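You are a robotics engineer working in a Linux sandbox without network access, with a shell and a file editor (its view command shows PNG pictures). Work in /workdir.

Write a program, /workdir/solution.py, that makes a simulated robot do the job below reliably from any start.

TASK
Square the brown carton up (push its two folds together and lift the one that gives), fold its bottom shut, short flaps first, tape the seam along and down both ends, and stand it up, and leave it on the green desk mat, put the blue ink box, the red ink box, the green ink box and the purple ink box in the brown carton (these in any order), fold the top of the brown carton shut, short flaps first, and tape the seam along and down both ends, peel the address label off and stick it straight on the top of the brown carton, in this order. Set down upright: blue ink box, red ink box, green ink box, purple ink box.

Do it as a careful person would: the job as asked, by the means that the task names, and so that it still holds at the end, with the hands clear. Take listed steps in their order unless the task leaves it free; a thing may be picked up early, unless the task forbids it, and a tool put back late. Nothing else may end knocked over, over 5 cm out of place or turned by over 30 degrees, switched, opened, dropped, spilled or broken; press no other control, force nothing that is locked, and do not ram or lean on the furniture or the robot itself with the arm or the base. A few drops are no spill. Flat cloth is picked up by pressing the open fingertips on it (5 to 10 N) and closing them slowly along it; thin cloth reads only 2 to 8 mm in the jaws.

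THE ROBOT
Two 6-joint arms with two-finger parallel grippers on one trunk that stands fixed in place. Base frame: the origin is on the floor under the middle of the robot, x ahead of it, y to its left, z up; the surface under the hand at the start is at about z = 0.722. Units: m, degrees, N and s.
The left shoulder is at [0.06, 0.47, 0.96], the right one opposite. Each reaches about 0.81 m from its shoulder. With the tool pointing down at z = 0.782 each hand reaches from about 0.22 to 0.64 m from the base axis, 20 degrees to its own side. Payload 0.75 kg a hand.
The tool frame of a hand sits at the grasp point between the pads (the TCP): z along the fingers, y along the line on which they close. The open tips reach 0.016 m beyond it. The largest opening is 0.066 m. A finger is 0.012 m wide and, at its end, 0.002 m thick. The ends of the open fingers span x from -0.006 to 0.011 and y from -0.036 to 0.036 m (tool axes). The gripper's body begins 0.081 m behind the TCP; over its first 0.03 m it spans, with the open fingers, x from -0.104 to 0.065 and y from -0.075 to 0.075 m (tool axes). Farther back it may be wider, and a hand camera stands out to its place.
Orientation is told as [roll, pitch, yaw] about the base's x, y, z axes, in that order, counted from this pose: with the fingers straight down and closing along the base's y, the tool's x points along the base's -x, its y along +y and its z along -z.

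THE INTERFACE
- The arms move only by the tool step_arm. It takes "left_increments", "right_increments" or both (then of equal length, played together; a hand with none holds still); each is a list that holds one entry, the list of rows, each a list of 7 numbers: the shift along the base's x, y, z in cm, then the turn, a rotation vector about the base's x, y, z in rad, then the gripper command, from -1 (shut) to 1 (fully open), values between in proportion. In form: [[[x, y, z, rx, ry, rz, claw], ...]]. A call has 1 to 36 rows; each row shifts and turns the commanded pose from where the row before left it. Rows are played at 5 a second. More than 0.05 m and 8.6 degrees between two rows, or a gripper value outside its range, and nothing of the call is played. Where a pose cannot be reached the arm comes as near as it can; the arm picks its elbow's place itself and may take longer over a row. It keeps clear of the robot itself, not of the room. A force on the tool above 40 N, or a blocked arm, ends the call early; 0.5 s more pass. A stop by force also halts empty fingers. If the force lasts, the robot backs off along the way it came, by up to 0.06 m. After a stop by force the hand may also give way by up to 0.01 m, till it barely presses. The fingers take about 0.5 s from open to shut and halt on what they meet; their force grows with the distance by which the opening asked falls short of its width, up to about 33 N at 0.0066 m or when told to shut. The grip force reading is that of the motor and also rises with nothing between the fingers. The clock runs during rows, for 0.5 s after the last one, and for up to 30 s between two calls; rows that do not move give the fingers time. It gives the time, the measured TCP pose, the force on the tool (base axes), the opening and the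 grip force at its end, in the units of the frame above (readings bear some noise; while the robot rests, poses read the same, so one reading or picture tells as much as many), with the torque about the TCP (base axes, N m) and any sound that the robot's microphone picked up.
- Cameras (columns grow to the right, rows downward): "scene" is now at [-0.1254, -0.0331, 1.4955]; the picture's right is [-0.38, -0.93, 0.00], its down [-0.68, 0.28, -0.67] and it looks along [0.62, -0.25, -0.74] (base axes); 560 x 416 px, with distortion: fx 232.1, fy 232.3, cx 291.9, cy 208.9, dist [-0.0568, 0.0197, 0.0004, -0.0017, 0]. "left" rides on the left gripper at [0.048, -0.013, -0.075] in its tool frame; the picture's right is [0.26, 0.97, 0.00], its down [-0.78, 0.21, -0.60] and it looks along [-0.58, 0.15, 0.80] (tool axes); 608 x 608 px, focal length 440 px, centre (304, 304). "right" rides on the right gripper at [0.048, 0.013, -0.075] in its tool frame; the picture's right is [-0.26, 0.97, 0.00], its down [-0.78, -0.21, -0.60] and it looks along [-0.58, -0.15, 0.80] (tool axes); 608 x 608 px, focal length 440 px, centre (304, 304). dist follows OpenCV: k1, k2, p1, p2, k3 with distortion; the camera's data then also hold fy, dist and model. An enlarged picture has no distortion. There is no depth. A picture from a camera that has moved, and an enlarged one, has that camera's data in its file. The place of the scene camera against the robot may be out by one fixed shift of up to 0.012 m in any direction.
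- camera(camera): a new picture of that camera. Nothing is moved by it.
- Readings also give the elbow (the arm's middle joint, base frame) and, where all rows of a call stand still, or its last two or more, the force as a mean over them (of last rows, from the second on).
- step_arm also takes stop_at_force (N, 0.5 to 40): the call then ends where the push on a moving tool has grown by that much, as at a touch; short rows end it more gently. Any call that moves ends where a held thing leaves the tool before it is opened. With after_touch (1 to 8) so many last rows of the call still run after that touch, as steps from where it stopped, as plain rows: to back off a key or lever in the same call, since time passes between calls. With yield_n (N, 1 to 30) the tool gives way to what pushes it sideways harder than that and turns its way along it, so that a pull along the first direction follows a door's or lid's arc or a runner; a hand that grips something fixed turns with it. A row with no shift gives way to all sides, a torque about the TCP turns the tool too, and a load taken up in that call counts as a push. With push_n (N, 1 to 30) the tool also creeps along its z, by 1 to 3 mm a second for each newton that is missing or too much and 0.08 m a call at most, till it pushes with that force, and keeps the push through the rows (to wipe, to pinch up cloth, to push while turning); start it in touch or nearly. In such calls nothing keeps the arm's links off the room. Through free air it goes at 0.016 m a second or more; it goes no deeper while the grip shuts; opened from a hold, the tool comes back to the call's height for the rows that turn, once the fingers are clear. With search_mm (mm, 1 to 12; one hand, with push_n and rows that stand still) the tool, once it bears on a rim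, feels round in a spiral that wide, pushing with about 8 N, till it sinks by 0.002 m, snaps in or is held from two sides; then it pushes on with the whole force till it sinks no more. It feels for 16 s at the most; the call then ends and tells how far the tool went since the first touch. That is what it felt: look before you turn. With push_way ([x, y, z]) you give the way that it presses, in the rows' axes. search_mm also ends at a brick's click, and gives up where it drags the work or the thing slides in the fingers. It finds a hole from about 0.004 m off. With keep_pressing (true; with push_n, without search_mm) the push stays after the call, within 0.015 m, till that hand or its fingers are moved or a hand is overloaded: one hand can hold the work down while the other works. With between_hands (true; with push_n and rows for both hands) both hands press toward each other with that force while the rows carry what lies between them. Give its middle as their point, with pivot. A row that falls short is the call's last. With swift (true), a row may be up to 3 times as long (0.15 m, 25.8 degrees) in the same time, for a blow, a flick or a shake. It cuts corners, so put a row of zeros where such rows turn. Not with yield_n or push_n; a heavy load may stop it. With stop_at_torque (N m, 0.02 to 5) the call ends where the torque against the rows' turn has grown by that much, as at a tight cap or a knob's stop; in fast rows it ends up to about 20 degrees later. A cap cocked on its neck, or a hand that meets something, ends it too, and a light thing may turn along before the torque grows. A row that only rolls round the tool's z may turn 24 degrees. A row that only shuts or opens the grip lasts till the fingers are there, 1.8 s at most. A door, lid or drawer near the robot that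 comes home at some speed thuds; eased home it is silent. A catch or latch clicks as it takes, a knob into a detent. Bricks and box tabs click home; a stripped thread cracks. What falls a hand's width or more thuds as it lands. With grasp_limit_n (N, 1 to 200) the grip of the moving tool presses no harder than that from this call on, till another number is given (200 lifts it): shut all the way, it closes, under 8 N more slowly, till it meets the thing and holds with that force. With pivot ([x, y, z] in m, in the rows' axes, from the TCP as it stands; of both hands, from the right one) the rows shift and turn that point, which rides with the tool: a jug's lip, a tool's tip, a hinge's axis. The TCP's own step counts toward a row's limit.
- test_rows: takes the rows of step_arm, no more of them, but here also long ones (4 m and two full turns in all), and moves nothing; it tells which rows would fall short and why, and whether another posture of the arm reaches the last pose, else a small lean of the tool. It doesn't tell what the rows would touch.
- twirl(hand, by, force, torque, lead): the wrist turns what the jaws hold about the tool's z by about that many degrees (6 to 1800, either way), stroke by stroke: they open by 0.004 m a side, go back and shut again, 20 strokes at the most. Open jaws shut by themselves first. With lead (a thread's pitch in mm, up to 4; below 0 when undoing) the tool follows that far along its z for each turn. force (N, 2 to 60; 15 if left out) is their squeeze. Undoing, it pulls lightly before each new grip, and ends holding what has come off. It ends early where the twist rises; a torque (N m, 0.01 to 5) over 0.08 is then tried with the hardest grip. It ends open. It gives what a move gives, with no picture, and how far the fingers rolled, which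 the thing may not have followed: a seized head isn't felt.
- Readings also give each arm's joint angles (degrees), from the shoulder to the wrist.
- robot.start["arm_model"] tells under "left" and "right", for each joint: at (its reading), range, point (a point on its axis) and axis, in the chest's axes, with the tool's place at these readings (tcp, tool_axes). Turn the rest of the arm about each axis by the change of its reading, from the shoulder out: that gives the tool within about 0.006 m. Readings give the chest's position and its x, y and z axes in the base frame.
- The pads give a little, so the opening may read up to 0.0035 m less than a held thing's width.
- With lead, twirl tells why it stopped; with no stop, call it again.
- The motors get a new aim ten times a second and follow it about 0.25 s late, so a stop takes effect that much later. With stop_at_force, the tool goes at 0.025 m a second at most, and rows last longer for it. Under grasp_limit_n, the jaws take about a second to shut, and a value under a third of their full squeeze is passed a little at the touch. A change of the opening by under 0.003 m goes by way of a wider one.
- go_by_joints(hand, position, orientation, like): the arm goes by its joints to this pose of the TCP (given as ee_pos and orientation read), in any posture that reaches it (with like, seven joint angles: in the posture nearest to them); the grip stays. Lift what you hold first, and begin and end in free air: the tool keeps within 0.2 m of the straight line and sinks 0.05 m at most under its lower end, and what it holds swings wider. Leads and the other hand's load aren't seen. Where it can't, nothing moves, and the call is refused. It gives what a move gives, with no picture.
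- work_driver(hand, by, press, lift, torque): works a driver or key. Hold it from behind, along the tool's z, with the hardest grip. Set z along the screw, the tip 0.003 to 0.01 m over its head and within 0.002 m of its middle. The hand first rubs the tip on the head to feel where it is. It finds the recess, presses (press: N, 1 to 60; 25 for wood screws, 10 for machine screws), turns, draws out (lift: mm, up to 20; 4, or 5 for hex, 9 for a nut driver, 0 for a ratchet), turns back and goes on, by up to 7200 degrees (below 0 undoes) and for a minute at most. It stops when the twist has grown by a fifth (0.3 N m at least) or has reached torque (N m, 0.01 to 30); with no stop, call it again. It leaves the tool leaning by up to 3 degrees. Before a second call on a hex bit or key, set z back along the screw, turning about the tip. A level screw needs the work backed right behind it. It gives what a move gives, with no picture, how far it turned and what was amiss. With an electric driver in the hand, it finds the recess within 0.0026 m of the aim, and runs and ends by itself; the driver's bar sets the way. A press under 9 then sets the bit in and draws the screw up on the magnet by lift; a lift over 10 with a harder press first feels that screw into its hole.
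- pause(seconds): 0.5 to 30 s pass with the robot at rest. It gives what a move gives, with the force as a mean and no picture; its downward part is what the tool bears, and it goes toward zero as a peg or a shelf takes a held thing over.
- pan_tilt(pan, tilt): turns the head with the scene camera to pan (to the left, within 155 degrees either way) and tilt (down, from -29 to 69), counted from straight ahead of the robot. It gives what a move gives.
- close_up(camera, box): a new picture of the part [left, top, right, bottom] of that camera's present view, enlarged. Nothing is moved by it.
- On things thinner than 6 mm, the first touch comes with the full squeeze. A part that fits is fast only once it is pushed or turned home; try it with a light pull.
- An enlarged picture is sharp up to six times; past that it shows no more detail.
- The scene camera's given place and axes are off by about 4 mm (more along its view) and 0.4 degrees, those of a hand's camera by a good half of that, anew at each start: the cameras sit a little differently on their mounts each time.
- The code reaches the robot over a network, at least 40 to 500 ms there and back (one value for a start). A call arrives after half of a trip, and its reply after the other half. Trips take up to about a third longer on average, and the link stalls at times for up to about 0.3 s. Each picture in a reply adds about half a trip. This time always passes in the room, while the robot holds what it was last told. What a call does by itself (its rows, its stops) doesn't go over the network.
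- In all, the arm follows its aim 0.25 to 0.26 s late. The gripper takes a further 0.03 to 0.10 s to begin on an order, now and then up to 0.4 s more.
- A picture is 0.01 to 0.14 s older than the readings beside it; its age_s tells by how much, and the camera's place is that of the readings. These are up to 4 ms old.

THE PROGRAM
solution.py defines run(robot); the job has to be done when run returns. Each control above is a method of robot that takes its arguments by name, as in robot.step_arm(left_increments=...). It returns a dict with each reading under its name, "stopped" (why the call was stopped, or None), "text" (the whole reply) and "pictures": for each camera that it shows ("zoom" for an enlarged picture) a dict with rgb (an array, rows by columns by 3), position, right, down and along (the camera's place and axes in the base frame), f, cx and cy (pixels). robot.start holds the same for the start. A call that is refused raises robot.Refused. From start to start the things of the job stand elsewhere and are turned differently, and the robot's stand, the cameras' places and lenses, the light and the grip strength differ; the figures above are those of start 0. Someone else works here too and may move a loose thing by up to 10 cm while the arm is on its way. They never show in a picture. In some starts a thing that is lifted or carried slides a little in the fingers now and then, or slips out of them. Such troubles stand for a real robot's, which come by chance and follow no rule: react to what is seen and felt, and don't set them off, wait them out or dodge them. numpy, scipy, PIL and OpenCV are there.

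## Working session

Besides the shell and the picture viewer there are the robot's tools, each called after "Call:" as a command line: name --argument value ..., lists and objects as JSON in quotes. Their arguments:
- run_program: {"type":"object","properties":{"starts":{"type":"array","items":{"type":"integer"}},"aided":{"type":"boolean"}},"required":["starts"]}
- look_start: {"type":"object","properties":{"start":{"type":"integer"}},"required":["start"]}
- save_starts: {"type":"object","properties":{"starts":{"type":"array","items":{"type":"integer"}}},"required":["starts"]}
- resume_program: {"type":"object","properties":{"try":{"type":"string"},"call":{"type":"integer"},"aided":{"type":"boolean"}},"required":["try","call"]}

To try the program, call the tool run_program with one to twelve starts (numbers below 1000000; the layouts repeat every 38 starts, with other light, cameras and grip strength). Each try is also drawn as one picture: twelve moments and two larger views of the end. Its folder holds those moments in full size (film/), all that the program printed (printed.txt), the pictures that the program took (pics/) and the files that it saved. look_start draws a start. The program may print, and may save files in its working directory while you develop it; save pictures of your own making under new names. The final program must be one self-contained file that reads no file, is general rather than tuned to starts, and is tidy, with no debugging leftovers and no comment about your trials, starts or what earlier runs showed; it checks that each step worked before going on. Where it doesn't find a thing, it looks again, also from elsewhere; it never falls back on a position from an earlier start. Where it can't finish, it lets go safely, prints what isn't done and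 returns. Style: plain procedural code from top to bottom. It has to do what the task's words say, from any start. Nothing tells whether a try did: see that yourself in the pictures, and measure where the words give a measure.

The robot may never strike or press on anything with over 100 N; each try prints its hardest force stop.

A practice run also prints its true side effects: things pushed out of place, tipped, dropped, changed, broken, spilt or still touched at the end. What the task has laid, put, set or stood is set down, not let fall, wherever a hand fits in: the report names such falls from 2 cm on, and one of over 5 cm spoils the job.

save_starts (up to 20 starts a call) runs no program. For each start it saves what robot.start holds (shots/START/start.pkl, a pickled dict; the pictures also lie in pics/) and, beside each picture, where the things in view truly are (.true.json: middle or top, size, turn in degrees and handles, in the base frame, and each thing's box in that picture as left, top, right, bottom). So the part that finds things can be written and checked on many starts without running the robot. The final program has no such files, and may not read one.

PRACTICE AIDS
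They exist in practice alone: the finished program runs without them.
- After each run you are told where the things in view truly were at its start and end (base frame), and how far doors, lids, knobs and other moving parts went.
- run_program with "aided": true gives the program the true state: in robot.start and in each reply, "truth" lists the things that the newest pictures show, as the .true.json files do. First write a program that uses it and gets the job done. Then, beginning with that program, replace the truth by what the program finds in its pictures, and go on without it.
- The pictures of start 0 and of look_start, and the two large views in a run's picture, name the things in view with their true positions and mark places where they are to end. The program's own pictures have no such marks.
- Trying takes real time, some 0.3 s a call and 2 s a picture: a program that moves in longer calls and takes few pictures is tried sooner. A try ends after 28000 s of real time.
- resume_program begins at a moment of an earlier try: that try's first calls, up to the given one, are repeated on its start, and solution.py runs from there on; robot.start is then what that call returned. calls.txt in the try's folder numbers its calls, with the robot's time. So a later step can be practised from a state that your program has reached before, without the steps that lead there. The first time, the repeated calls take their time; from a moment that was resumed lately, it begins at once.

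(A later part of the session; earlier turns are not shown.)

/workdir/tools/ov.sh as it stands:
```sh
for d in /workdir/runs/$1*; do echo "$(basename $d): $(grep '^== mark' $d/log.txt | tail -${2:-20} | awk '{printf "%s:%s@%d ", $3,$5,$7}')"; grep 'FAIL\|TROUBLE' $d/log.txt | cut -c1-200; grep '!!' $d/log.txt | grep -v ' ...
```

Call:
run_program --starts '[40,49,42,57,67,64,39,50]' --aided true

```text
start 40: the program ran to its end; ended at 1376 s after 638 calls; force stops 0; side effects: none; picture: runs/065_start40/film.png
truly, at the start (base frame, m): brown carton middle [0.465, -0.07, 0.724], turned -90.0 degrees; green desk mat top [0.47, -0.14, 0.722], turned -90.0 degrees; blue ink box middle [0.306, 0.037, 0.752], turned -86.0 degrees; brown carton inside top [0.415, -0.07, 0.795], turned -90.0 degrees; red ink box middle [0.317, 0.217, 0.751], turned 10.0 degrees; green ink box middle [0.472, 0.131, 0.751], turned 78.0 degrees; purple ink box middle [0.449, 0.241, 0.751], turned 120.0 degrees; address label middle [0.556, 0.16, 0.795], turned -90.0 degrees; brown carton front bottom flap middle [0.374, -0.07, 0.724], turned to 0.0 degrees (shut 90.0, open 0.0); brown carton back bottom flap middle [0.374, -0.21, 0.733], turned to 0.0 degrees (shut 90.0, open 0.0); brown carton left bottom flap middle [0.378, -0.04, 0.73], turned to 0.0 degrees (shut 90.0, open 0.0); brown carton back wall middle [0.465, -0.21, 0.733], turned to 178.0 degrees (shut 90.0, open 0.0); brown carton left wall middle [0.465, -0.04, 0.73], turned to 2.0 degrees (shut 90.0, open 0.0); brown carton left top flap middle [0.552, -0.04, 0.73], turned to 0.0 degrees (shut 90.0, open 0.0); brown carton front top flap middle [0.556, -0.07, 0.724], turned to 0.0 degrees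 (shut 90.0, open 0.0); brown carton back top flap middle [0.556, -0.21, 0.733], turned to 0.0 degrees (shut 90.0, open 0.0)
truly, at the end (base frame, m): brown carton middle [0.501, -0.058, 0.779], turned -34.0 degrees; blue ink box middle [0.435, -0.076, 0.76], turned -32.0 degrees; red ink box middle [0.452, -0.15, 0.756], turned 57.0 degrees; green ink box middle [0.486, -0.105, 0.758], turned -34.0 degrees; purple ink box middle [0.408, -0.115, 0.76], turned 146.0 degrees; address label middle [0.556, 0.16, 0.795], turned -90.0 degrees
truly, parts that move: brown carton front bottom flap turns from 90 (shut) to 0 (open) degrees: 0 at the start, 0 to 90.4 on the way, 90 at the end; brown carton back bottom flap turns from 90 (shut) to 0 (open) degrees: 0 at the start, 0 to 90.4 on the way, 90 at the end; brown carton left bottom flap turns from 90 (shut) to 0 (open) degrees: 0 at the start, 0 to 143 on the way, 89.7 at the end; brown carton back wall turns from 90 (shut) to 0 (open) degrees: 178 at the start, 45 to 178 on the way, 90.4 at the end; brown carton left wall turns from 90 (shut) to 0 (open) degrees: 2 at the start, 2 to 135 on the way, 89.6 at the end; brown carton left top flap turns from 90 (shut) to 0 (open) degrees: 0 at the start, -97.6 to 0 on the way, -57.5 at the end; brown carton front top flap turns from 90 (shut) to 0 (open) degrees: 0 at the start, -111.4 to 2.6 on the way, -66.3 at the end; brown carton back top flap turns from 90 (shut) to 0 (open) degrees: 0 at the start, -111.1 to 2.1 on the way, -66.1 at the end
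Beginning the step again: there is no room to bend the flaps
Beginning the step again: there is no room to bend the flaps

start 49: the program ran to its end; ended at 1720 s after 676 calls; force stops 0; side effects: none; picture: runs/065_start49/film.png
truly, at the start (base frame, m): green desk mat top [0.52, -0.24, 0.722], turned -90.0 degrees; blue ink box middle [0.451, -0.017, 0.752], turned 8.0 degrees; brown carton inside top [0.491, -0.25, 0.795], turned -119.0 degrees; red ink box middle [0.516, 0.042, 0.751], turned -163.0 degrees; green ink box middle [0.37, 0.028, 0.751], turned -7.0 degrees; purple ink box middle [0.469, 0.122, 0.751], turned 163.0 degrees; address label middle [0.612, 0.062, 0.795], turned -104.0 degrees; brown carton back bottom flap middle [0.386, -0.352, 0.733], turned to 0.0 degrees (shut 90.0, open 0.0); brown carton back wall middle [0.466, -0.396, 0.733], turned to 178.0 degrees (shut 90.0, open 0.0); brown carton front bottom flap middle [0.455, -0.23, 0.724], turned to 0.0 degrees (shut 90.0, open 0.0); brown carton left bottom flap middle [0.473, -0.205, 0.73], turned to 0.0 degrees (shut 90.0, open 0.0); brown carton left wall middle [0.549, -0.248, 0.73], turned to 2.0 degrees (shut 90.0, open 0.0); brown carton back top flap middle [0.546, -0.441, 0.733], turned to 0.0 degrees (shut 90.0, open 0.0); brown carton front top flap middle [0.614, -0.319, 0.724], turned to 0.0 degrees (shut 90.0, open 0.0); brown carton left top flap middle [0.625, -0.291, 0.73], turned to 0.0 degrees (shut 90.0, open 0.0); red tape gun middle [0.568, -0.554, 0.749], turned 6.0 degrees
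truly, at the end (base frame, m): brown carton middle [0.497, -0.075, 0.779], turned -34.0 degrees; blue ink box middle [0.361, 0.131, 0.751], turned 91.0 degrees; red ink box middle [0.537, 0.132, 0.751], turned -91.0 degrees; green ink box middle [0.364, -0.02, 0.752], turned 89.0 degrees; purple ink box middle [0.36, -0.377, 0.752], turned 90.0 degrees; address label middle [0.612, 0.062, 0.795], turned -104.0 degrees
truly, parts that move: brown carton back bottom flap turns from 90 (shut) to 0 (open) degrees: 0 at the start, 0 to 90.5 on the way, 90 at the end; brown carton back wall turns from 90 (shut) to 0 (open) degrees: 178 at the start, 45 to 178 on the way, 90.8 at the end; brown carton front bottom flap turns from 90 (shut) to 0 (open) degrees: 0 at the start, 0 to 90.4 on the way, 90.1 at the end; brown carton left bottom flap turns from 90 (shut) to 0 (open) degrees: 0 at the start, 0 to 143 on the way, 89.8 at the end; brown carton left wall turns from 90 (shut) to 0 (open) degrees: 2 at the start, 2 to 135 on the way, 89.2 at the end; brown carton back top flap turns from 90 (shut) to 0 (open) degrees: 0 at the start, -0.3 to 1.8 on the way, -0.2 at the end; brown carton front top flap turns from 90 (shut) to 0 (open) degrees: 0 at the start, 0 to 5.8 on the way, 1.2 at the end; brown carton left top flap turns from 90 (shut) to 0 (open) degrees: 0 at the start, 0 to 0.4 on the way, 0.3 at the end
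Beginning the step again: things keep moving before I can take the green ink box
Beginning the step again: things keep moving before I can take the green ink box

start 42: the program ran to its end; ended at 793 s after 498 calls; force stops 0; side effects: none; picture: runs/065_start42/film.png
truly, at the start (base frame, m): brown carton middle [0.514, -0.204, 0.724], turned -72.0 degrees; green desk mat top [0.47, -0.24, 0.722], turned -90.0 degrees; blue ink box middle [0.364, 0.0, 0.751], turned 95.0 degrees; brown carton inside top [0.467, -0.22, 0.795], turned -72.0 degrees; red ink box middle [0.33, 0.095, 0.751], turned -37.0 degrees; green ink box middle [0.458, 0.025, 0.751], turned -64.0 degrees; purple ink box middle [0.411, 0.122, 0.751], turned -131.0 degrees; address label middle [0.549, 0.051, 0.795], turned -100.0 degrees; brown carton back bottom flap middle [0.47, -0.365, 0.733], turned to 0.0 degrees (shut 90.0, open 0.0); brown carton back wall middle [0.557, -0.338, 0.733], turned to 178.0 degrees (shut 90.0, open 0.0); brown carton front bottom flap middle [0.427, -0.232, 0.724], turned to 0.0 degrees (shut 90.0, open 0.0); brown carton left bottom flap middle [0.422, -0.202, 0.73], turned to 0.0 degrees (shut 90.0, open 0.0); brown carton left wall middle [0.505, -0.176, 0.73], turned to 2.0 degrees (shut 90.0, open 0.0); red tape gun middle [0.472, -0.544, 0.749], turned 12.0 degrees; brown carton back top flap middle [0.644, -0.31, 0.733], turned to 0.0 degrees (shut 90.0, open 0.0); brown carton front top flap middle [0.601, -0.177, 0.724], turned to 0.0 degrees (shut 90.0, open 0.0)
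truly, at the end (base frame, m): brown carton middle [0.48, -0.159, 0.724], turned -55.0 degrees; green desk mat top [0.47, -0.24, 0.722], turned -90.0 degrees; blue ink box middle [0.473, 0.138, 0.751], turned -1.0 degrees; brown carton inside top [0.44, -0.187, 0.795], turned -55.0 degrees; red ink box middle [0.308, 0.135, 0.751], turned 0.0 degrees; green ink box middle [0.453, 0.078, 0.751], turned -135.0 degrees; purple ink box middle [0.411, 0.122, 0.751], turned -131.0 degrees; address label middle [0.549, 0.051, 0.795], turned -100.0 degrees; brown carton left wall middle [0.462, -0.134, 0.73], turned to 2.0 degrees (shut 90.0, open 0.0); brown carton right wall middle [0.579, -0.297, 0.726], turned to 2.0 degrees (shut 90.0, open 0.0); brown carton back wall middle [0.561, -0.272, 0.733], turned to 178.0 degrees (shut 90.0, open 0.0); brown carton right top flap middle [0.65, -0.246, 0.726], turned to -0.0 degrees (shut 90.0, open 0.0); brown carton left top flap middle [0.534, -0.083, 0.73], turned to 0.1 degrees (shut 90.0, open 0.0); brown carton left bottom flap middle [0.391, -0.185, 0.73], turned to 0.1 degrees (shut 90.0, open 0.0); brown carton back top flap middle [0.635, -0.219, 0.732], turned to 0.3 degrees (shut 90.0, open 0.0); brown carton back bottom flap middle [0.487, -0.326, 0.732], turned to 0.3 degrees (shut 90.0, open 0.0)
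truly, parts that move: brown carton back bottom flap turns from 90 (shut) to 0 (open) degrees: 0 at the start, 0 to 0.3 on the way, 0.3 at the end; brown carton back wall turns from 90 (shut) to 0 (open) degrees: 178 at the start, 167.8 to 178 on the way, 178 at the end; brown carton front bottom flap turns from 90 (shut) to 0 (open) degrees: 0 at the start, 0 to 0.1 on the way, 0.1 at the end; brown carton left bottom flap turns from 90 (shut) to 0 (open) degrees: 0 at the start, 0 to 0.1 on the way, 0.1 at the end; brown carton left wall turns from 90 (shut) to 0 (open) degrees: 2 at the start, 2 to 12.2 on the way, 2 at the end; brown carton back top flap turns from 90 (shut) to 0 (open) degrees: 0 at the start, 0 to 0.3 on the way, 0.3 at the end; brown carton front top flap turns from 90 (shut) to 0 (open) degrees: 0 at the start, 0 to 0.1 on the way, 0.1 at the end; brown carton left top flap turns from 90 (shut) to 0 (open) degrees: 0 at the start, 0 to 0.1 on the way, 0.1 at the end
Beginning the step again: something has slipped out of the fingers
Beginning the step again: the carton does not open

start 57: the program ran to its end; ended at 874 s after 480 calls; force stops 2, the hardest at 45 N; side effects: none; picture: runs/065_start57/film.png
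truly, at the start (base frame, m): brown carton middle [0.459, -0.204, 0.724], turned -87.0 degrees; green desk mat top [0.47, -0.24, 0.722], turned -90.0 degrees; blue ink box middle [0.308, 0.022, 0.751], turned 101.0 degrees; brown carton inside top [0.409, -0.207, 0.795], turned -87.0 degrees; red ink box middle [0.373, 0.109, 0.751], turned -6.0 degrees; green ink box middle [0.446, 0.047, 0.751], turned 102.0 degrees; purple ink box middle [0.442, 0.124, 0.751], turned 35.0 degrees; address label middle [0.545, 0.066, 0.795], turned -93.0 degrees; brown carton left bottom flap middle [0.37, -0.179, 0.73], turned to 0.0 degrees (shut 90.0, open 0.0); brown carton front bottom flap middle [0.368, -0.209, 0.724], turned to 0.0 degrees (shut 90.0, open 0.0); brown carton left wall middle [0.457, -0.173, 0.73], turned to 2.0 degrees (shut 90.0, open 0.0); brown carton back bottom flap middle [0.376, -0.349, 0.733], turned to 0.0 degrees (shut 90.0, open 0.0); brown carton back wall middle [0.467, -0.343, 0.733], turned to 178.0 degrees (shut 90.0, open 0.0); brown carton left top flap middle [0.544, -0.168, 0.73], turned to 0.0 degrees (shut 90.0, open 0.0); brown carton front top flap middle [0.55, -0.198, 0.724], turned to 0.0 degrees (shut 90.0, open 0.0); brown carton back top flap middle [0.558, -0.338, 0.733], turned to 0.0 degrees (shut 90.0, open 0.0)
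truly, at the end (base frame, m): green desk mat top [0.47, -0.24, 0.722], turned -90.0 degrees; blue ink box middle [0.313, 0.133, 0.751], turned 1.0 degrees; brown carton inside top [0.348, -0.162, 0.796], turned -93.0 degrees; red ink box middle [0.37, 0.133, 0.751], turned 1.0 degrees; green ink box middle [0.334, 0.069, 0.751], turned 80.0 degrees; purple ink box middle [0.467, 0.133, 0.751], turned 0.0 degrees; address label middle [0.545, 0.066, 0.795], turned -93.0 degrees; brown carton right wall middle [0.387, -0.335, 0.726], turned to 2.0 degrees (shut 90.0, open 0.0); brown carton left wall middle [0.399, -0.135, 0.73], turned to 2.0 degrees (shut 90.0, open 0.0); brown carton back wall middle [0.389, -0.305, 0.733], turned to 178.0 degrees (shut 90.0, open 0.0); brown carton right top flap middle [0.474, -0.34, 0.726], turned to -0.0 degrees (shut 90.0, open 0.0); brown carton left top flap middle [0.486, -0.14, 0.73], turned to 0.0 degrees (shut 90.0, open 0.0); brown carton left bottom flap middle [0.312, -0.13, 0.73], turned to 0.0 degrees (shut 90.0, open 0.0); brown carton back top flap middle [0.48, -0.31, 0.732], turned to 0.5 degrees (shut 90.0, open 0.0); brown carton back bottom flap middle [0.298, -0.299, 0.733], turned to 0.0 degrees (shut 90.0, open 0.0); brown carton front top flap middle [0.489, -0.17, 0.724], turned to 0.0 degrees (shut 90.0, open 0.0)
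truly, parts that move: brown carton left bottom flap turns from 90 (shut) to 0 (open) degrees: 0 at the start, 0 to 0 on the way, 0 at the end; brown carton front bottom flap turns from 90 (shut) to 0 (open) degrees: 0 at the start, -0.3 to 0 on the way, -0.3 at the end; brown carton left wall turns from 90 (shut) to 0 (open) degrees: 2 at the start, 2 to 2 on the way, 2 at the end; brown carton back bottom flap turns from 90 (shut) to 0 (open) degrees: 0 at the start, 0 to 0 on the way, 0 at the end; brown carton back wall turns from 90 (shut) to 0 (open) degrees: 178 at the start, 178 to 178 on the way, 178 at the end; brown carton left top flap turns from 90 (shut) to 0 (open) degrees: 0 at the start, 0 to 0 on the way, 0 at the end; brown carton front top flap turns from 90 (shut) to 0 (open) degrees: 0 at the start, 0 to 0 on the way, 0 at the end; brown carton back top flap turns from 90 (shut) to 0 (open) degrees: 0 at the start, 0 to 0.6 on the way, 0.5 at the end
Beginning the step again: things keep moving before I can square the carton
Beginning the step again: things keep moving before I can square the carton

start 67: the program ran to its end; ended at 853 s after 455 calls; force stops 0; side effects: none; picture: runs/065_start67/film.png
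truly, at the start (base frame, m): green desk mat top [0.47, -0.24, 0.722], turned -90.0 degrees; blue ink box middle [0.312, -0.056, 0.753], turned 29.0 degrees; brown carton inside top [0.465, -0.189, 0.795], turned -119.0 degrees; red ink box middle [0.366, 0.109, 0.751], turned -126.0 degrees; green ink box middle [0.429, 0.03, 0.751], turned -116.0 degrees; purple ink box middle [0.344, -0.14, 0.753], turned -89.0 degrees; address label middle [0.611, 0.062, 0.795], turned -88.0 degrees; brown carton left bottom flap middle [0.446, -0.144, 0.73], turned to 0.0 degrees (shut 90.0, open 0.0); brown carton front bottom flap middle [0.428, -0.168, 0.724], turned to 0.0 degrees (shut 90.0, open 0.0); brown carton back bottom flap middle [0.36, -0.291, 0.733], turned to 0.0 degrees (shut 90.0, open 0.0); brown carton left wall middle [0.523, -0.186, 0.73], turned to 2.0 degrees (shut 90.0, open 0.0); label feeder middle [0.652, 0.063, 0.757], turned -88.0 degrees; brown carton back wall middle [0.44, -0.335, 0.733], turned to 178.0 degrees (shut 90.0, open 0.0); brown carton left top flap middle [0.599, -0.229, 0.73], turned to 0.0 degrees (shut 90.0, open 0.0); brown carton back top flap middle [0.52, -0.379, 0.733], turned to 0.0 degrees (shut 90.0, open 0.0)
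truly, at the end (base frame, m): brown carton middle [0.398, -0.166, 0.848], turned -37.0 degrees; green desk mat top [0.47, -0.24, 0.722], turned -90.0 degrees; blue ink box middle [0.312, 0.132, 0.751], turned 72.0 degrees; brown carton inside top [0.442, -0.109, 0.898], turned -37.0 degrees; red ink box middle [0.366, 0.109, 0.751], turned -126.0 degrees; green ink box middle [0.43, 0.13, 0.751], turned -180.0 degrees; purple ink box middle [0.508, 0.13, 0.751], turned 0.0 degrees; address label middle [0.611, 0.062, 0.795], turned -88.0 degrees; brown carton right bottom flap middle [0.496, -0.149, 0.9], turned to 90.9 degrees (shut 90.0, open 0.0); brown carton right wall middle [0.524, -0.171, 0.848], turned to 88.8 degrees (shut 90.0, open 0.0); brown carton front bottom flap middle [0.42, -0.138, 0.904], turned to 90.3 degrees (shut 90.0, open 0.0); brown carton back bottom flap middle [0.466, -0.082, 0.904], turned to 90.4 degrees (shut 90.0, open 0.0); brown carton right top flap middle [0.524, -0.172, 0.761], turned to -0.0 degrees (shut 90.0, open 0.0); brown carton back wall middle [0.488, -0.053, 0.848], turned to 91.2 degrees (shut 90.0, open 0.0); brown carton left bottom flap middle [0.39, -0.07, 0.9], turned to 90.7 degrees (shut 90.0, open 0.0); brown carton front top flap middle [0.399, -0.165, 0.757], turned to 1.5 degrees (shut 90.0, open 0.0)
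truly, parts that move: brown carton left bottom flap turns from 90 (shut) to 0 (open) degrees: 0 at the start, 0 to 142.3 on the way, 90.7 at the end; brown carton front bottom flap turns from 90 (shut) to 0 (open) degrees: 0 at the start, -0.1 to 90.4 on the way, 90.3 at the end; brown carton back bottom flap turns from 90 (shut) to 0 (open) degrees: 0 at the start, 0 to 90.4 on the way, 90.4 at the end; brown carton left wall turns from 90 (shut) to 0 (open) degrees: 2 at the start, 2 to 135 on the way, 88.8 at the end; brown carton back wall turns from 90 (shut) to 0 (open) degrees: 178 at the start, 45 to 178 on the way, 91.2 at the end; brown carton left top flap turns from 90 (shut) to 0 (open) degrees: 0 at the start, 0 to 0.4 on the way, 0.3 at the end; brown carton back top flap turns from 90 (shut) to 0 (open) degrees: 0 at the start, -0.2 to 1.5 on the way, 0.1 at the end; brown carton right bottom flap turns from 90 (shut) to 0 (open) degrees: -0 at the start, -0 to 143.4 on the way, 90.9 at the end
Beginning the step again: the right arm cannot get to where it is needed
Beginning the step again: there is no room to take the tape gun

start 64: the program ran to its end; ended at 2432 s after 1055 calls; force stops 0; side effects: none; picture: runs/065_start64/film.png
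truly, at the start (base frame, m): brown carton middle [0.372, -0.27, 0.724], turned -93.0 degrees; green desk mat top [0.42, -0.24, 0.722], turned -90.0 degrees; blue ink box middle [0.323, 0.066, 0.751], turned -16.0 degrees; brown carton inside top [0.322, -0.268, 0.795], turned -93.0 degrees; red ink box middle [0.283, 0.138, 0.751], turned 118.0 degrees; green ink box middle [0.399, 0.026, 0.751], turned -81.0 degrees; purple ink box middle [0.396, 0.109, 0.751], turned 15.0 degrees; address label middle [0.506, 0.089, 0.795], turned -90.0 degrees; brown carton left top flap middle [0.461, -0.245, 0.73], turned to 0.0 degrees (shut 90.0, open 0.0); brown carton front top flap middle [0.463, -0.276, 0.724], turned to 0.0 degrees (shut 90.0, open 0.0); brown carton back top flap middle [0.455, -0.415, 0.733], turned to 0.0 degrees (shut 90.0, open 0.0); brown carton left wall middle [0.373, -0.24, 0.73], turned to 2.0 degrees (shut 90.0, open 0.0); brown carton back wall middle [0.364, -0.41, 0.733], turned to 178.0 degrees (shut 90.0, open 0.0); label feeder middle [0.547, 0.089, 0.757], turned -90.0 degrees; brown carton left bottom flap middle [0.286, -0.235, 0.73], turned to 0.0 degrees (shut 90.0, open 0.0); brown carton front bottom flap middle [0.28, -0.265, 0.724], turned to 0.0 degrees (shut 90.0, open 0.0)
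truly, at the end (base frame, m): brown carton middle [0.417, -0.059, 0.779], turned -23.0 degrees; green desk mat top [0.42, -0.24, 0.722], turned -90.0 degrees; red ink box middle [0.358, -0.081, 0.76], turned 68.0 degrees; green ink box middle [0.385, -0.157, 0.756], turned 157.0 degrees; purple ink box middle [0.403, -0.112, 0.756], turned -24.0 degrees; address label middle [0.506, 0.089, 0.795], turned -90.0 degrees; brown carton back top flap middle [0.371, -0.167, 0.86], turned to 46.4 degrees (shut 90.0, open 0.0); brown carton front top flap middle [0.408, -0.081, 0.861], turned to 42.5 degrees (shut 90.0, open 0.0); brown carton right top flap middle [0.45, -0.151, 0.833], turned to 86.6 degrees (shut 90.0, open 0.0); brown carton left top flap middle [0.328, -0.098, 0.834], turned to 86.2 degrees (shut 90.0, open 0.0); brown carton back wall middle [0.361, -0.191, 0.779], turned to 90.3 degrees (shut 90.0, open 0.0); brown carton right wall middle [0.482, -0.165, 0.779], turned to 89.7 degrees (shut 90.0, open 0.0); brown carton left wall middle [0.295, -0.084, 0.779], turned to 89.7 degrees (shut 90.0, open 0.0); brown carton right bottom flap middle [0.45, -0.151, 0.727], turned to 89.7 degrees (shut 90.0, open 0.0); label feeder middle [0.547, 0.089, 0.757], turned -90.0 degrees
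truly, parts that move: brown carton left top flap turns from 90 (shut) to 0 (open) degrees: 0 at the start, -94.2 to 123.2 on the way, 86.2 at the end; brown carton front top flap turns from 90 (shut) to 0 (open) degrees: 0 at the start, -116.9 to 90.2 on the way, 42.5 at the end; brown carton back top flap turns from 90 (shut) to 0 (open) degrees: 0 at the start, -108.1 to 90.3 on the way, 46.4 at the end; brown carton left wall turns from 90 (shut) to 0 (open) degrees: 2 at the start, 2 to 135 on the way, 89.7 at the end; brown carton back wall turns from 90 (shut) to 0 (open) degrees: 178 at the start, 45 to 178 on the way, 90.3 at the end; brown carton left bottom flap turns from 90 (shut) to 0 (open) degrees: 0 at the start, 0 to 142.6 on the way, 89.7 at the end; brown carton front bottom flap turns from 90 (shut) to 0 (open) degrees: 0 at the start, -0.1 to 90.4 on the way, 90 at the end; brown carton back bottom flap turns from 90 (shut) to 0 (open) degrees: 0 at the start, 0 to 90.5 on the way, 90 at the end
Beginning the step again: the flaps do not give
Beginning the step again: the carton's flaps spring back
Beginning the step again: the carton's flaps spring back

start 39: the program ran to its end; ended at 2485 s after 1102 calls; force stops 0; side effects: none; picture: runs/065_start39/film.png
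truly, at the start (base frame, m): green desk mat top [0.42, -0.09, 0.722], turned -90.0 degrees; blue ink box middle [0.284, 0.14, 0.751], turned -52.0 degrees; brown carton inside top [0.334, -0.059, 0.795], turned -77.0 degrees; red ink box middle [0.299, 0.218, 0.751], turned -112.0 degrees; green ink box middle [0.453, 0.159, 0.751], turned -80.0 degrees; purple ink box middle [0.407, 0.258, 0.751], turned -25.0 degrees; address label middle [0.544, 0.219, 0.795], turned -78.0 degrees; brown carton left wall middle [0.375, -0.019, 0.73], turned to 2.0 degrees (shut 90.0, open 0.0); brown carton left bottom flap middle [0.29, -0.039, 0.73], turned to 0.0 degrees (shut 90.0, open 0.0); brown carton front bottom flap middle [0.293, -0.069, 0.724], turned to 0.0 degrees (shut 90.0, open 0.0); brown carton left top flap middle [0.46, 0.001, 0.73], turned to 0.0 degrees (shut 90.0, open 0.0); brown carton front top flap middle [0.471, -0.027, 0.724], turned to 0.0 degrees (shut 90.0, open 0.0); brown carton back wall middle [0.414, -0.184, 0.733], turned to 178.0 degrees (shut 90.0, open 0.0); brown carton back bottom flap middle [0.325, -0.205, 0.733], turned to 0.0 degrees (shut 90.0, open 0.0); brown carton back top flap middle [0.503, -0.164, 0.733], turned to 0.0 degrees (shut 90.0, open 0.0); label feeder middle [0.583, 0.227, 0.757], turned -78.0 degrees
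truly, at the end (base frame, m): brown carton middle [0.459, -0.061, 0.779], turned -33.0 degrees; blue ink box middle [0.37, -0.125, 0.76], turned 147.0 degrees; red ink box middle [0.44, -0.109, 0.758], turned 149.0 degrees; green ink box middle [0.394, -0.081, 0.76], turned -122.0 degrees; purple ink box middle [0.413, -0.156, 0.756], turned -123.0 degrees; address label middle [0.544, 0.219, 0.795], turned -78.0 degrees; brown carton back top flap middle [0.399, -0.162, 0.86], turned to 46.0 degrees (shut 90.0, open 0.0); brown carton front top flap middle [0.446, -0.081, 0.861], turned to 43.7 degrees (shut 90.0, open 0.0); brown carton right top flap middle [0.477, -0.159, 0.832], turned to 88.1 degrees (shut 90.0, open 0.0); brown carton left top flap middle [0.367, -0.086, 0.832], turned to 88.0 degrees (shut 90.0, open 0.0); brown carton back wall middle [0.385, -0.184, 0.779], turned to 91.9 degrees (shut 90.0, open 0.0); brown carton right wall middle [0.508, -0.177, 0.779], turned to 88.1 degrees (shut 90.0, open 0.0); brown carton left wall middle [0.336, -0.067, 0.779], turned to 88.1 degrees (shut 90.0, open 0.0); brown carton front bottom flap middle [0.44, -0.091, 0.724], turned to 90.0 degrees (shut 90.0, open 0.0); brown carton right bottom flap middle [0.477, -0.159, 0.727], turned to 89.7 degrees (shut 90.0, open 0.0); brown carton left bottom flap middle [0.367, -0.086, 0.727], turned to 89.7 degrees (shut 90.0, open 0.0)
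truly, parts that move: brown carton left wall turns from 90 (shut) to 0 (open) degrees: 2 at the start, 2 to 135 on the way, 88.1 at the end; brown carton left bottom flap turns from 90 (shut) to 0 (open) degrees: 0 at the start, 0 to 143 on the way, 89.7 at the end; brown carton front bottom flap turns from 90 (shut) to 0 (open) degrees: 0 at the start, 0 to 90.3 on the way, 90 at the end; brown carton left top flap turns from 90 (shut) to 0 (open) degrees: 0 at the start, -95.4 to 123.1 on the way, 88 at the end; brown carton front top flap turns from 90 (shut) to 0 (open) degrees: 0 at the start, -114.5 to 90.4 on the way, 43.7 at the end; brown carton back wall turns from 90 (shut) to 0 (open) degrees: 178 at the start, 45 to 178 on the way, 91.9 at the end; brown carton back bottom flap turns from 90 (shut) to 0 (open) degrees: 0 at the start, 0 to 90.4 on the way, 90 at the end; brown carton back top flap turns from 90 (shut) to 0 (open) degrees: 0 at the start, -109.6 to 90.4 on the way, 46 at the end
Beginning the step again: the flaps do not give
Beginning the step again: the carton's flaps spring back
Beginning the step again: the carton's flaps spring back

start 50: the program ran to its end; ended at 2141 s after 995 calls; force stops 0; side effects: none; picture: runs/065_start50/film.png
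truly, at the start (base frame, m): brown carton middle [0.424, -0.035, 0.724], turned -70.0 degrees; green desk mat top [0.42, -0.09, 0.722], turned -90.0 degrees; blue ink box middle [0.374, 0.177, 0.751], turned 113.0 degrees; brown carton inside top [0.377, -0.052, 0.795], turned -70.0 degrees; red ink box middle [0.293, 0.173, 0.751], turned -67.0 degrees; green ink box middle [0.58, 0.03, 0.752], turned -107.0 degrees; purple ink box middle [0.328, 0.274, 0.751], turned 105.0 degrees; address label middle [0.532, 0.225, 0.795], turned -82.0 degrees; label feeder middle [0.572, 0.23, 0.757], turned -82.0 degrees; brown carton left bottom flap middle [0.331, -0.037, 0.73], turned to 0.0 degrees (shut 90.0, open 0.0); brown carton left top flap middle [0.495, 0.024, 0.73], turned to 0.0 degrees (shut 90.0, open 0.0); brown carton left wall middle [0.413, -0.007, 0.73], turned to 2.0 degrees (shut 90.0, open 0.0); brown carton front bottom flap middle [0.338, -0.067, 0.724], turned to 0.0 degrees (shut 90.0, open 0.0); brown carton front top flap middle [0.509, -0.003, 0.724], turned to 0.0 degrees (shut 90.0, open 0.0); brown carton back bottom flap middle [0.387, -0.198, 0.733], turned to 0.0 degrees (shut 90.0, open 0.0); brown carton back wall middle [0.473, -0.166, 0.733], turned to 178.0 degrees (shut 90.0, open 0.0)
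truly, at the end (base frame, m): brown carton middle [0.457, -0.062, 0.779], turned -33.0 degrees; green ink box middle [0.363, -0.127, 0.76], turned -122.0 degrees; address label middle [0.532, 0.225, 0.795], turned -82.0 degrees
truly, parts that move: brown carton left bottom flap turns from 90 (shut) to 0 (open) degrees: 0 at the start, 0 to 142.8 on the way, 89.7 at the end; brown carton left top flap turns from 90 (shut) to 0 (open) degrees: 0 at the start, -92.9 to 122.8 on the way, 90 at the end; brown carton left wall turns from 90 (shut) to 0 (open) degrees: 2 at the start, 2 to 135 on the way, 89.6 at the end; brown carton front bottom flap turns from 90 (shut) to 0 (open) degrees: 0 at the start, 0 to 90.3 on the way, 90 at the end; brown carton front top flap turns from 90 (shut) to 0 (open) degrees: 0 at the start, -114.3 to 90.7 on the way, 90.4 at the end; brown carton back bottom flap turns from 90 (shut) to 0 (open) degrees: 0 at the start, 0 to 90.4 on the way, 90 at the end; brown carton back wall turns from 90 (shut) to 0 (open) degrees: 178 at the start, 45 to 178 on the way, 90.4 at the end; brown carton back top flap turns from 90 (shut) to 0 (open) degrees: 0 at the start, -107.3 to 90.9 on the way, 90.3 at the end
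Beginning the step again: things keep moving before I can peel the label
Beginning the step again: things keep moving before I can peel the label
```

```bash
cd /workdir && bash tools/ov.sh 065
```

```text
065_start39: cal:59@134 survey:72@147 square:141@291 up:169@354 short:205@434 yaw:226@477 long:316@678 tape:395@868 stand:496@1109 spread:557@1249 pack:724@1667 short2:767@1756 
TROUBLE 243 Stuck('the flaps do not give') ['shut_bottom:13', 'fold_flaps:78', 'bend_flaps:49']
TROUBLE 918 Stuck("the carton's flaps spring back") ['shut_top:32', 'fold_flaps:79']
TROUBLE 1013 Stuck("the carton's flaps spring back") ['shut_top:32', 'fold_flaps:79']
TROUBLE 1100 Stuck("the carton's flaps spring back") ['shut_top:32', 'fold_flaps:79']
FAIL Stuck("the carton's flaps spring back") ['persist:60', 'shut_top:32', 'fold_flaps:79']
065_start40: cal:59@121 survey:72@132 square:154@294 up:182@354 short:217@432 yaw:236@469 long:260@522 tape:342@710 stand:418@881 spread:476@1008 pack:627@1356 
TROUBLE 630 Stuck('there is no room to bend the flaps') ['shut_top:29', 'bend_flaps:35', 'get_ready:86']
TROUBLE 633 Stuck('there is no room to bend the flaps') ['shut_top:29', 'bend_flaps:35', 'get_ready:86']
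TROUBLE 636 Stuck('there is no room to bend the flaps') ['shut_top:29', 'bend_flaps:35', 'get_ready:86']
FAIL Stuck('there is no room to bend the flaps') ['persist:60', 'shut_top:29', 'bend_flaps:35', 'get_ready:86']
065_start42: cal:59@106 survey:72@114 
TROUBLE 185 Stuck('something has slipped out of the fingers') ['square_up:128', 'squeeze_open:100', 'squeeze:73', 'move_both:110', 'play:71']
TROUBLE 332 Stuck('the carton does not open') ['square_up:132']
TROUBLE 496 Stuck('the carton does not open') ['square_up:132']
FAIL Stuck('the carton does not open') ['persist:60', 'square_up:132']
  !! 154 step_arm stopped in row 3 (right hand): the arm was blocked; the commanded pose is now the 
  !! 185 step_arm stopped in row 4 (right hand): the held thing left the tool; the commanded pose is
  !! 193 step_arm right hand out of reach, approached as far as the arm can: row 22 (row 22: the arm
  !! 194 step_arm right hand out of reach, approached as far as the arm can: row 1 (row 1: the arm c
  !! 220 step_arm stopped in row 3 (right hand): the arm was blocked; the commanded pose is now the 
  !! 241 step_arm stopped in row 3 (right hand): the arm was blocked; the commanded pose is now the 
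  !! 268 step_arm stopped in row 3 (right hand): the arm was blocked; the commanded pose is now the 
  !! 286 step_arm stopped in row 3 (right hand): the arm was blocked; the commanded pose is now the 
  !! 307 step_arm stopped in row 3 (right hand): the arm was blocked; the commanded pose is now the 
  !! 328 step_arm stopped in row 3 (right hand): the arm was blocked; the commanded pose is now the 
  !! 340 step_arm right hand out of reach, approached as far as the arm can: row 28 (row 28: the arm
  !! 384 step_arm stopped in row 3 (right hand): the arm was blocked; the commanded pose is now the 
  !! 408 step_arm stopped in row 3 (right hand): the arm was blocked; the commanded pose is now the 
  !! 432 step_arm stopped in row 3 (right hand): the arm was blocked; the commanded pose is now the 
  !! 453 step_arm stopped in row 1 (right hand): the arm was blocked; the commanded pose is now the 
  !! 471 step_arm stopped in row 3 (right hand): the arm was blocked; the commanded pose is now the 
  !! 492 step_arm stopped in row 3 (right hand): the arm was blocked; the commanded pose is now the 
065_start49: cal:59@126 survey:72@142 square:227@478 up:254@545 short:290@628 yaw:307@665 long:331@723 tape:410@936 stand:482@1122 
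TROUBLE 576 Stuck('things keep moving before I can take the green ink box') ['spread_flaps:42', 'bring_ink:116', 'take_ink:45', 'get_ready:97']
TROUBLE 625 Stuck('things keep moving before I can take the green ink box') ['spread_flaps:42', 'bring_ink:116', 'take_ink:45', 'get_ready:97']
TROUBLE 674 Stuck('things keep moving before I can take the green ink box') ['spread_flaps:42', 'bring_ink:116', 'take_ink:45', 'get_ready:97']
FAIL Stuck('things keep moving before I can take the green ink box') ['persist:60', 'spread_flaps:42', 'bring_ink:116', 'take_ink:45', 'get_ready:97']
065_start50: cal:60@127 survey:73@137 square:247@468 up:276@527 short:312@598 yaw:330@636 long:353@687 tape:431@867 stand:506@1031 spread:562@1157 pack:725@1526 short2:768@1607 long2:839@1720 tape2:911@1895 
TROUBLE 938 Stuck('things keep moving before I can peel the label') ['stick_label:99', 'peel_label:15', 'get_ready:97']
TROUBLE 965 Stuck('things keep moving before I can peel the label') ['stick_label:99', 'peel_label:15', 'get_ready:97']
TROUBLE 993 Stuck('things keep moving before I can peel the label') ['stick_label:99', 'peel_label:15', 'get_ready:97']
FAIL Stuck('things keep moving before I can peel the label') ['persist:60', 'stick_label:99', 'peel_label:15', 'get_ready:97']
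  !! 118 step_arm left hand out of reach, approached as far as the arm can: row 1 (row 1: the arm wo
  !! 126 step_arm left hand out of reach, approached as far as the arm can: row 3 (row 3: the arm wo
  !! 127 step_arm left hand out of reach, approached as far as the arm can: row 1 (row 1: the arm wo
  !! 135 step_arm left hand out of reach, approached as far as the arm can: row 3 (row 3: the arm wo
  !! 136 step_arm left hand out of reach, approached as far as the arm can: row 1 (row 1: the arm wo
065_start57: cal:60@110 survey:73@119 
TROUBLE 398 Stuck('things keep moving before I can square the carton') ['square_up:128', 'squeeze_open:77', 'get_ready:97']
TROUBLE 445 Stuck('things keep moving before I can square the carton') ['square_up:128', 'squeeze_open:77', 'get_ready:97']
TROUBLE 478 Stuck('things keep moving before I can square the carton') ['square_up:128', 'squeeze_open:77', 'get_ready:97']
FAIL Stuck('things keep moving before I can square the carton') ['persist:60', 'square_up:128', 'squeeze_open:77', 'get_ready:97']
  !! 189 step_arm stopped in row 5 (left hand): the force on the tool passed its limit at 45 N (the 
  !! 220 step_arm left hand out of reach, approached as far as the arm can: row 15 (row 15: the arm 
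  !! 266 step_arm stopped in row 5 (left hand): the force on the tool passed its limit at 40 N (the 
  !! 301 step_arm left hand out of reach, approached as far as the arm can: row 15 (row 15: the arm 
065_start64: cal:59@132 survey:72@147 square:201@410 up:232@485 short:265@567 yaw:284@606 long:349@760 tape:426@961 stand:498@1147 spread:606@1435 pack:694@1631 short2:737@1722 
TROUBLE 299 Stuck('the flaps do not give') ['shut_bottom:13', 'fold_flaps:78', 'bend_flaps:49']
TROUBLE 884 Stuck("the carton's flaps spring back") ['shut_top:32', 'fold_flaps:79']
TROUBLE 969 Stuck("the carton's flaps spring back") ['shut_top:32', 'fold_flaps:79']
TROUBLE 1053 Stuck("the carton's flaps spring back") ['shut_top:32', 'fold_flaps:79']
FAIL Stuck("the carton's flaps spring back") ['persist:60', 'shut_top:32', 'fold_flaps:79']
  !! 122 step_arm left hand out of reach, approached as far as the arm can: row 2 (row 2: the arm wo
  !! 123 step_arm left hand out of reach, approached as far as the arm can: row 1 (row 1: the arm wo
065_start67: cal:58@101 survey:71@109 square:173@293 up:202@349 short:237@423 yaw:255@456 long:280@505 
TROUBLE 348 Stuck('the right arm cannot get to where it is needed') ['tape_bottom:18', 'tape_seam:213', 'put_gun_back:60', 'go_to_start:76', 'travel:284', 'go_by_joints:300']
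TROUBLE 369 Stuck('there is no room to take the tape gun') ['tape_bottom:18', 'tape_seam:208', 'take_gun:27', 'get_ready:86']
TROUBLE 453 Stuck('the tape does not cover the whole seam') ['tape_bottom:18', 'tape_seam:215']
FAIL Stuck('the tape does not cover the whole seam') ['persist:60', 'tape_bottom:18', 'tape_seam:215']
  !! 347 step_arm right hand out of reach, approached as far as the arm can: row 1 (row 1: the arm c
  !! 352 step_arm right hand out of reach, approached as far as the arm can: row 11 (row 11: joint 6
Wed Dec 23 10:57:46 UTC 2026
```

```bash
cd /workdir && ls && wc -l src/*.py dev/*.py tools/*
```

```text
dev
pics
runs
shots
solution.py
src
start0
tools
   238 src/10_kin.py
   310 src/20_move.py
    97 src/25_plan.py
   270 src/30_see.py
   331 src/40_things.py
   110 src/45_find.py
   160 src/50_inks.py
   190 src/60_carton.py
   107 src/65_flaps.py
   215 src/70_tape.py
    86 src/75_pack.py
   103 src/80_label.py
    89 src/90_run.py
   239 dev/harness.py
    49 dev/kin.py
   107 dev/lib0.py
    20 dev/off.py
     3 tools/build.py
    10 tools/crop.py
    56 tools/dry.py
     1 tools/dryall.sh
     8 tools/ed.py
     8 tools/jq.py
    33 tools/k1.py
    33 tools/k2.py
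    21 tools/k3.py
    11 tools/k4.py
    18 tools/k5.py
     1 tools/last.sh
     4 tools/lg.sh
    15 tools/mont.py
     1 tools/ov.sh
    20 tools/plot.py
    46 tools/pnp.py
    18 tools/summ.py
    17 tools/tp.py
     6 tools/truth.py
     1 tools/v.sh
  3052 total
```

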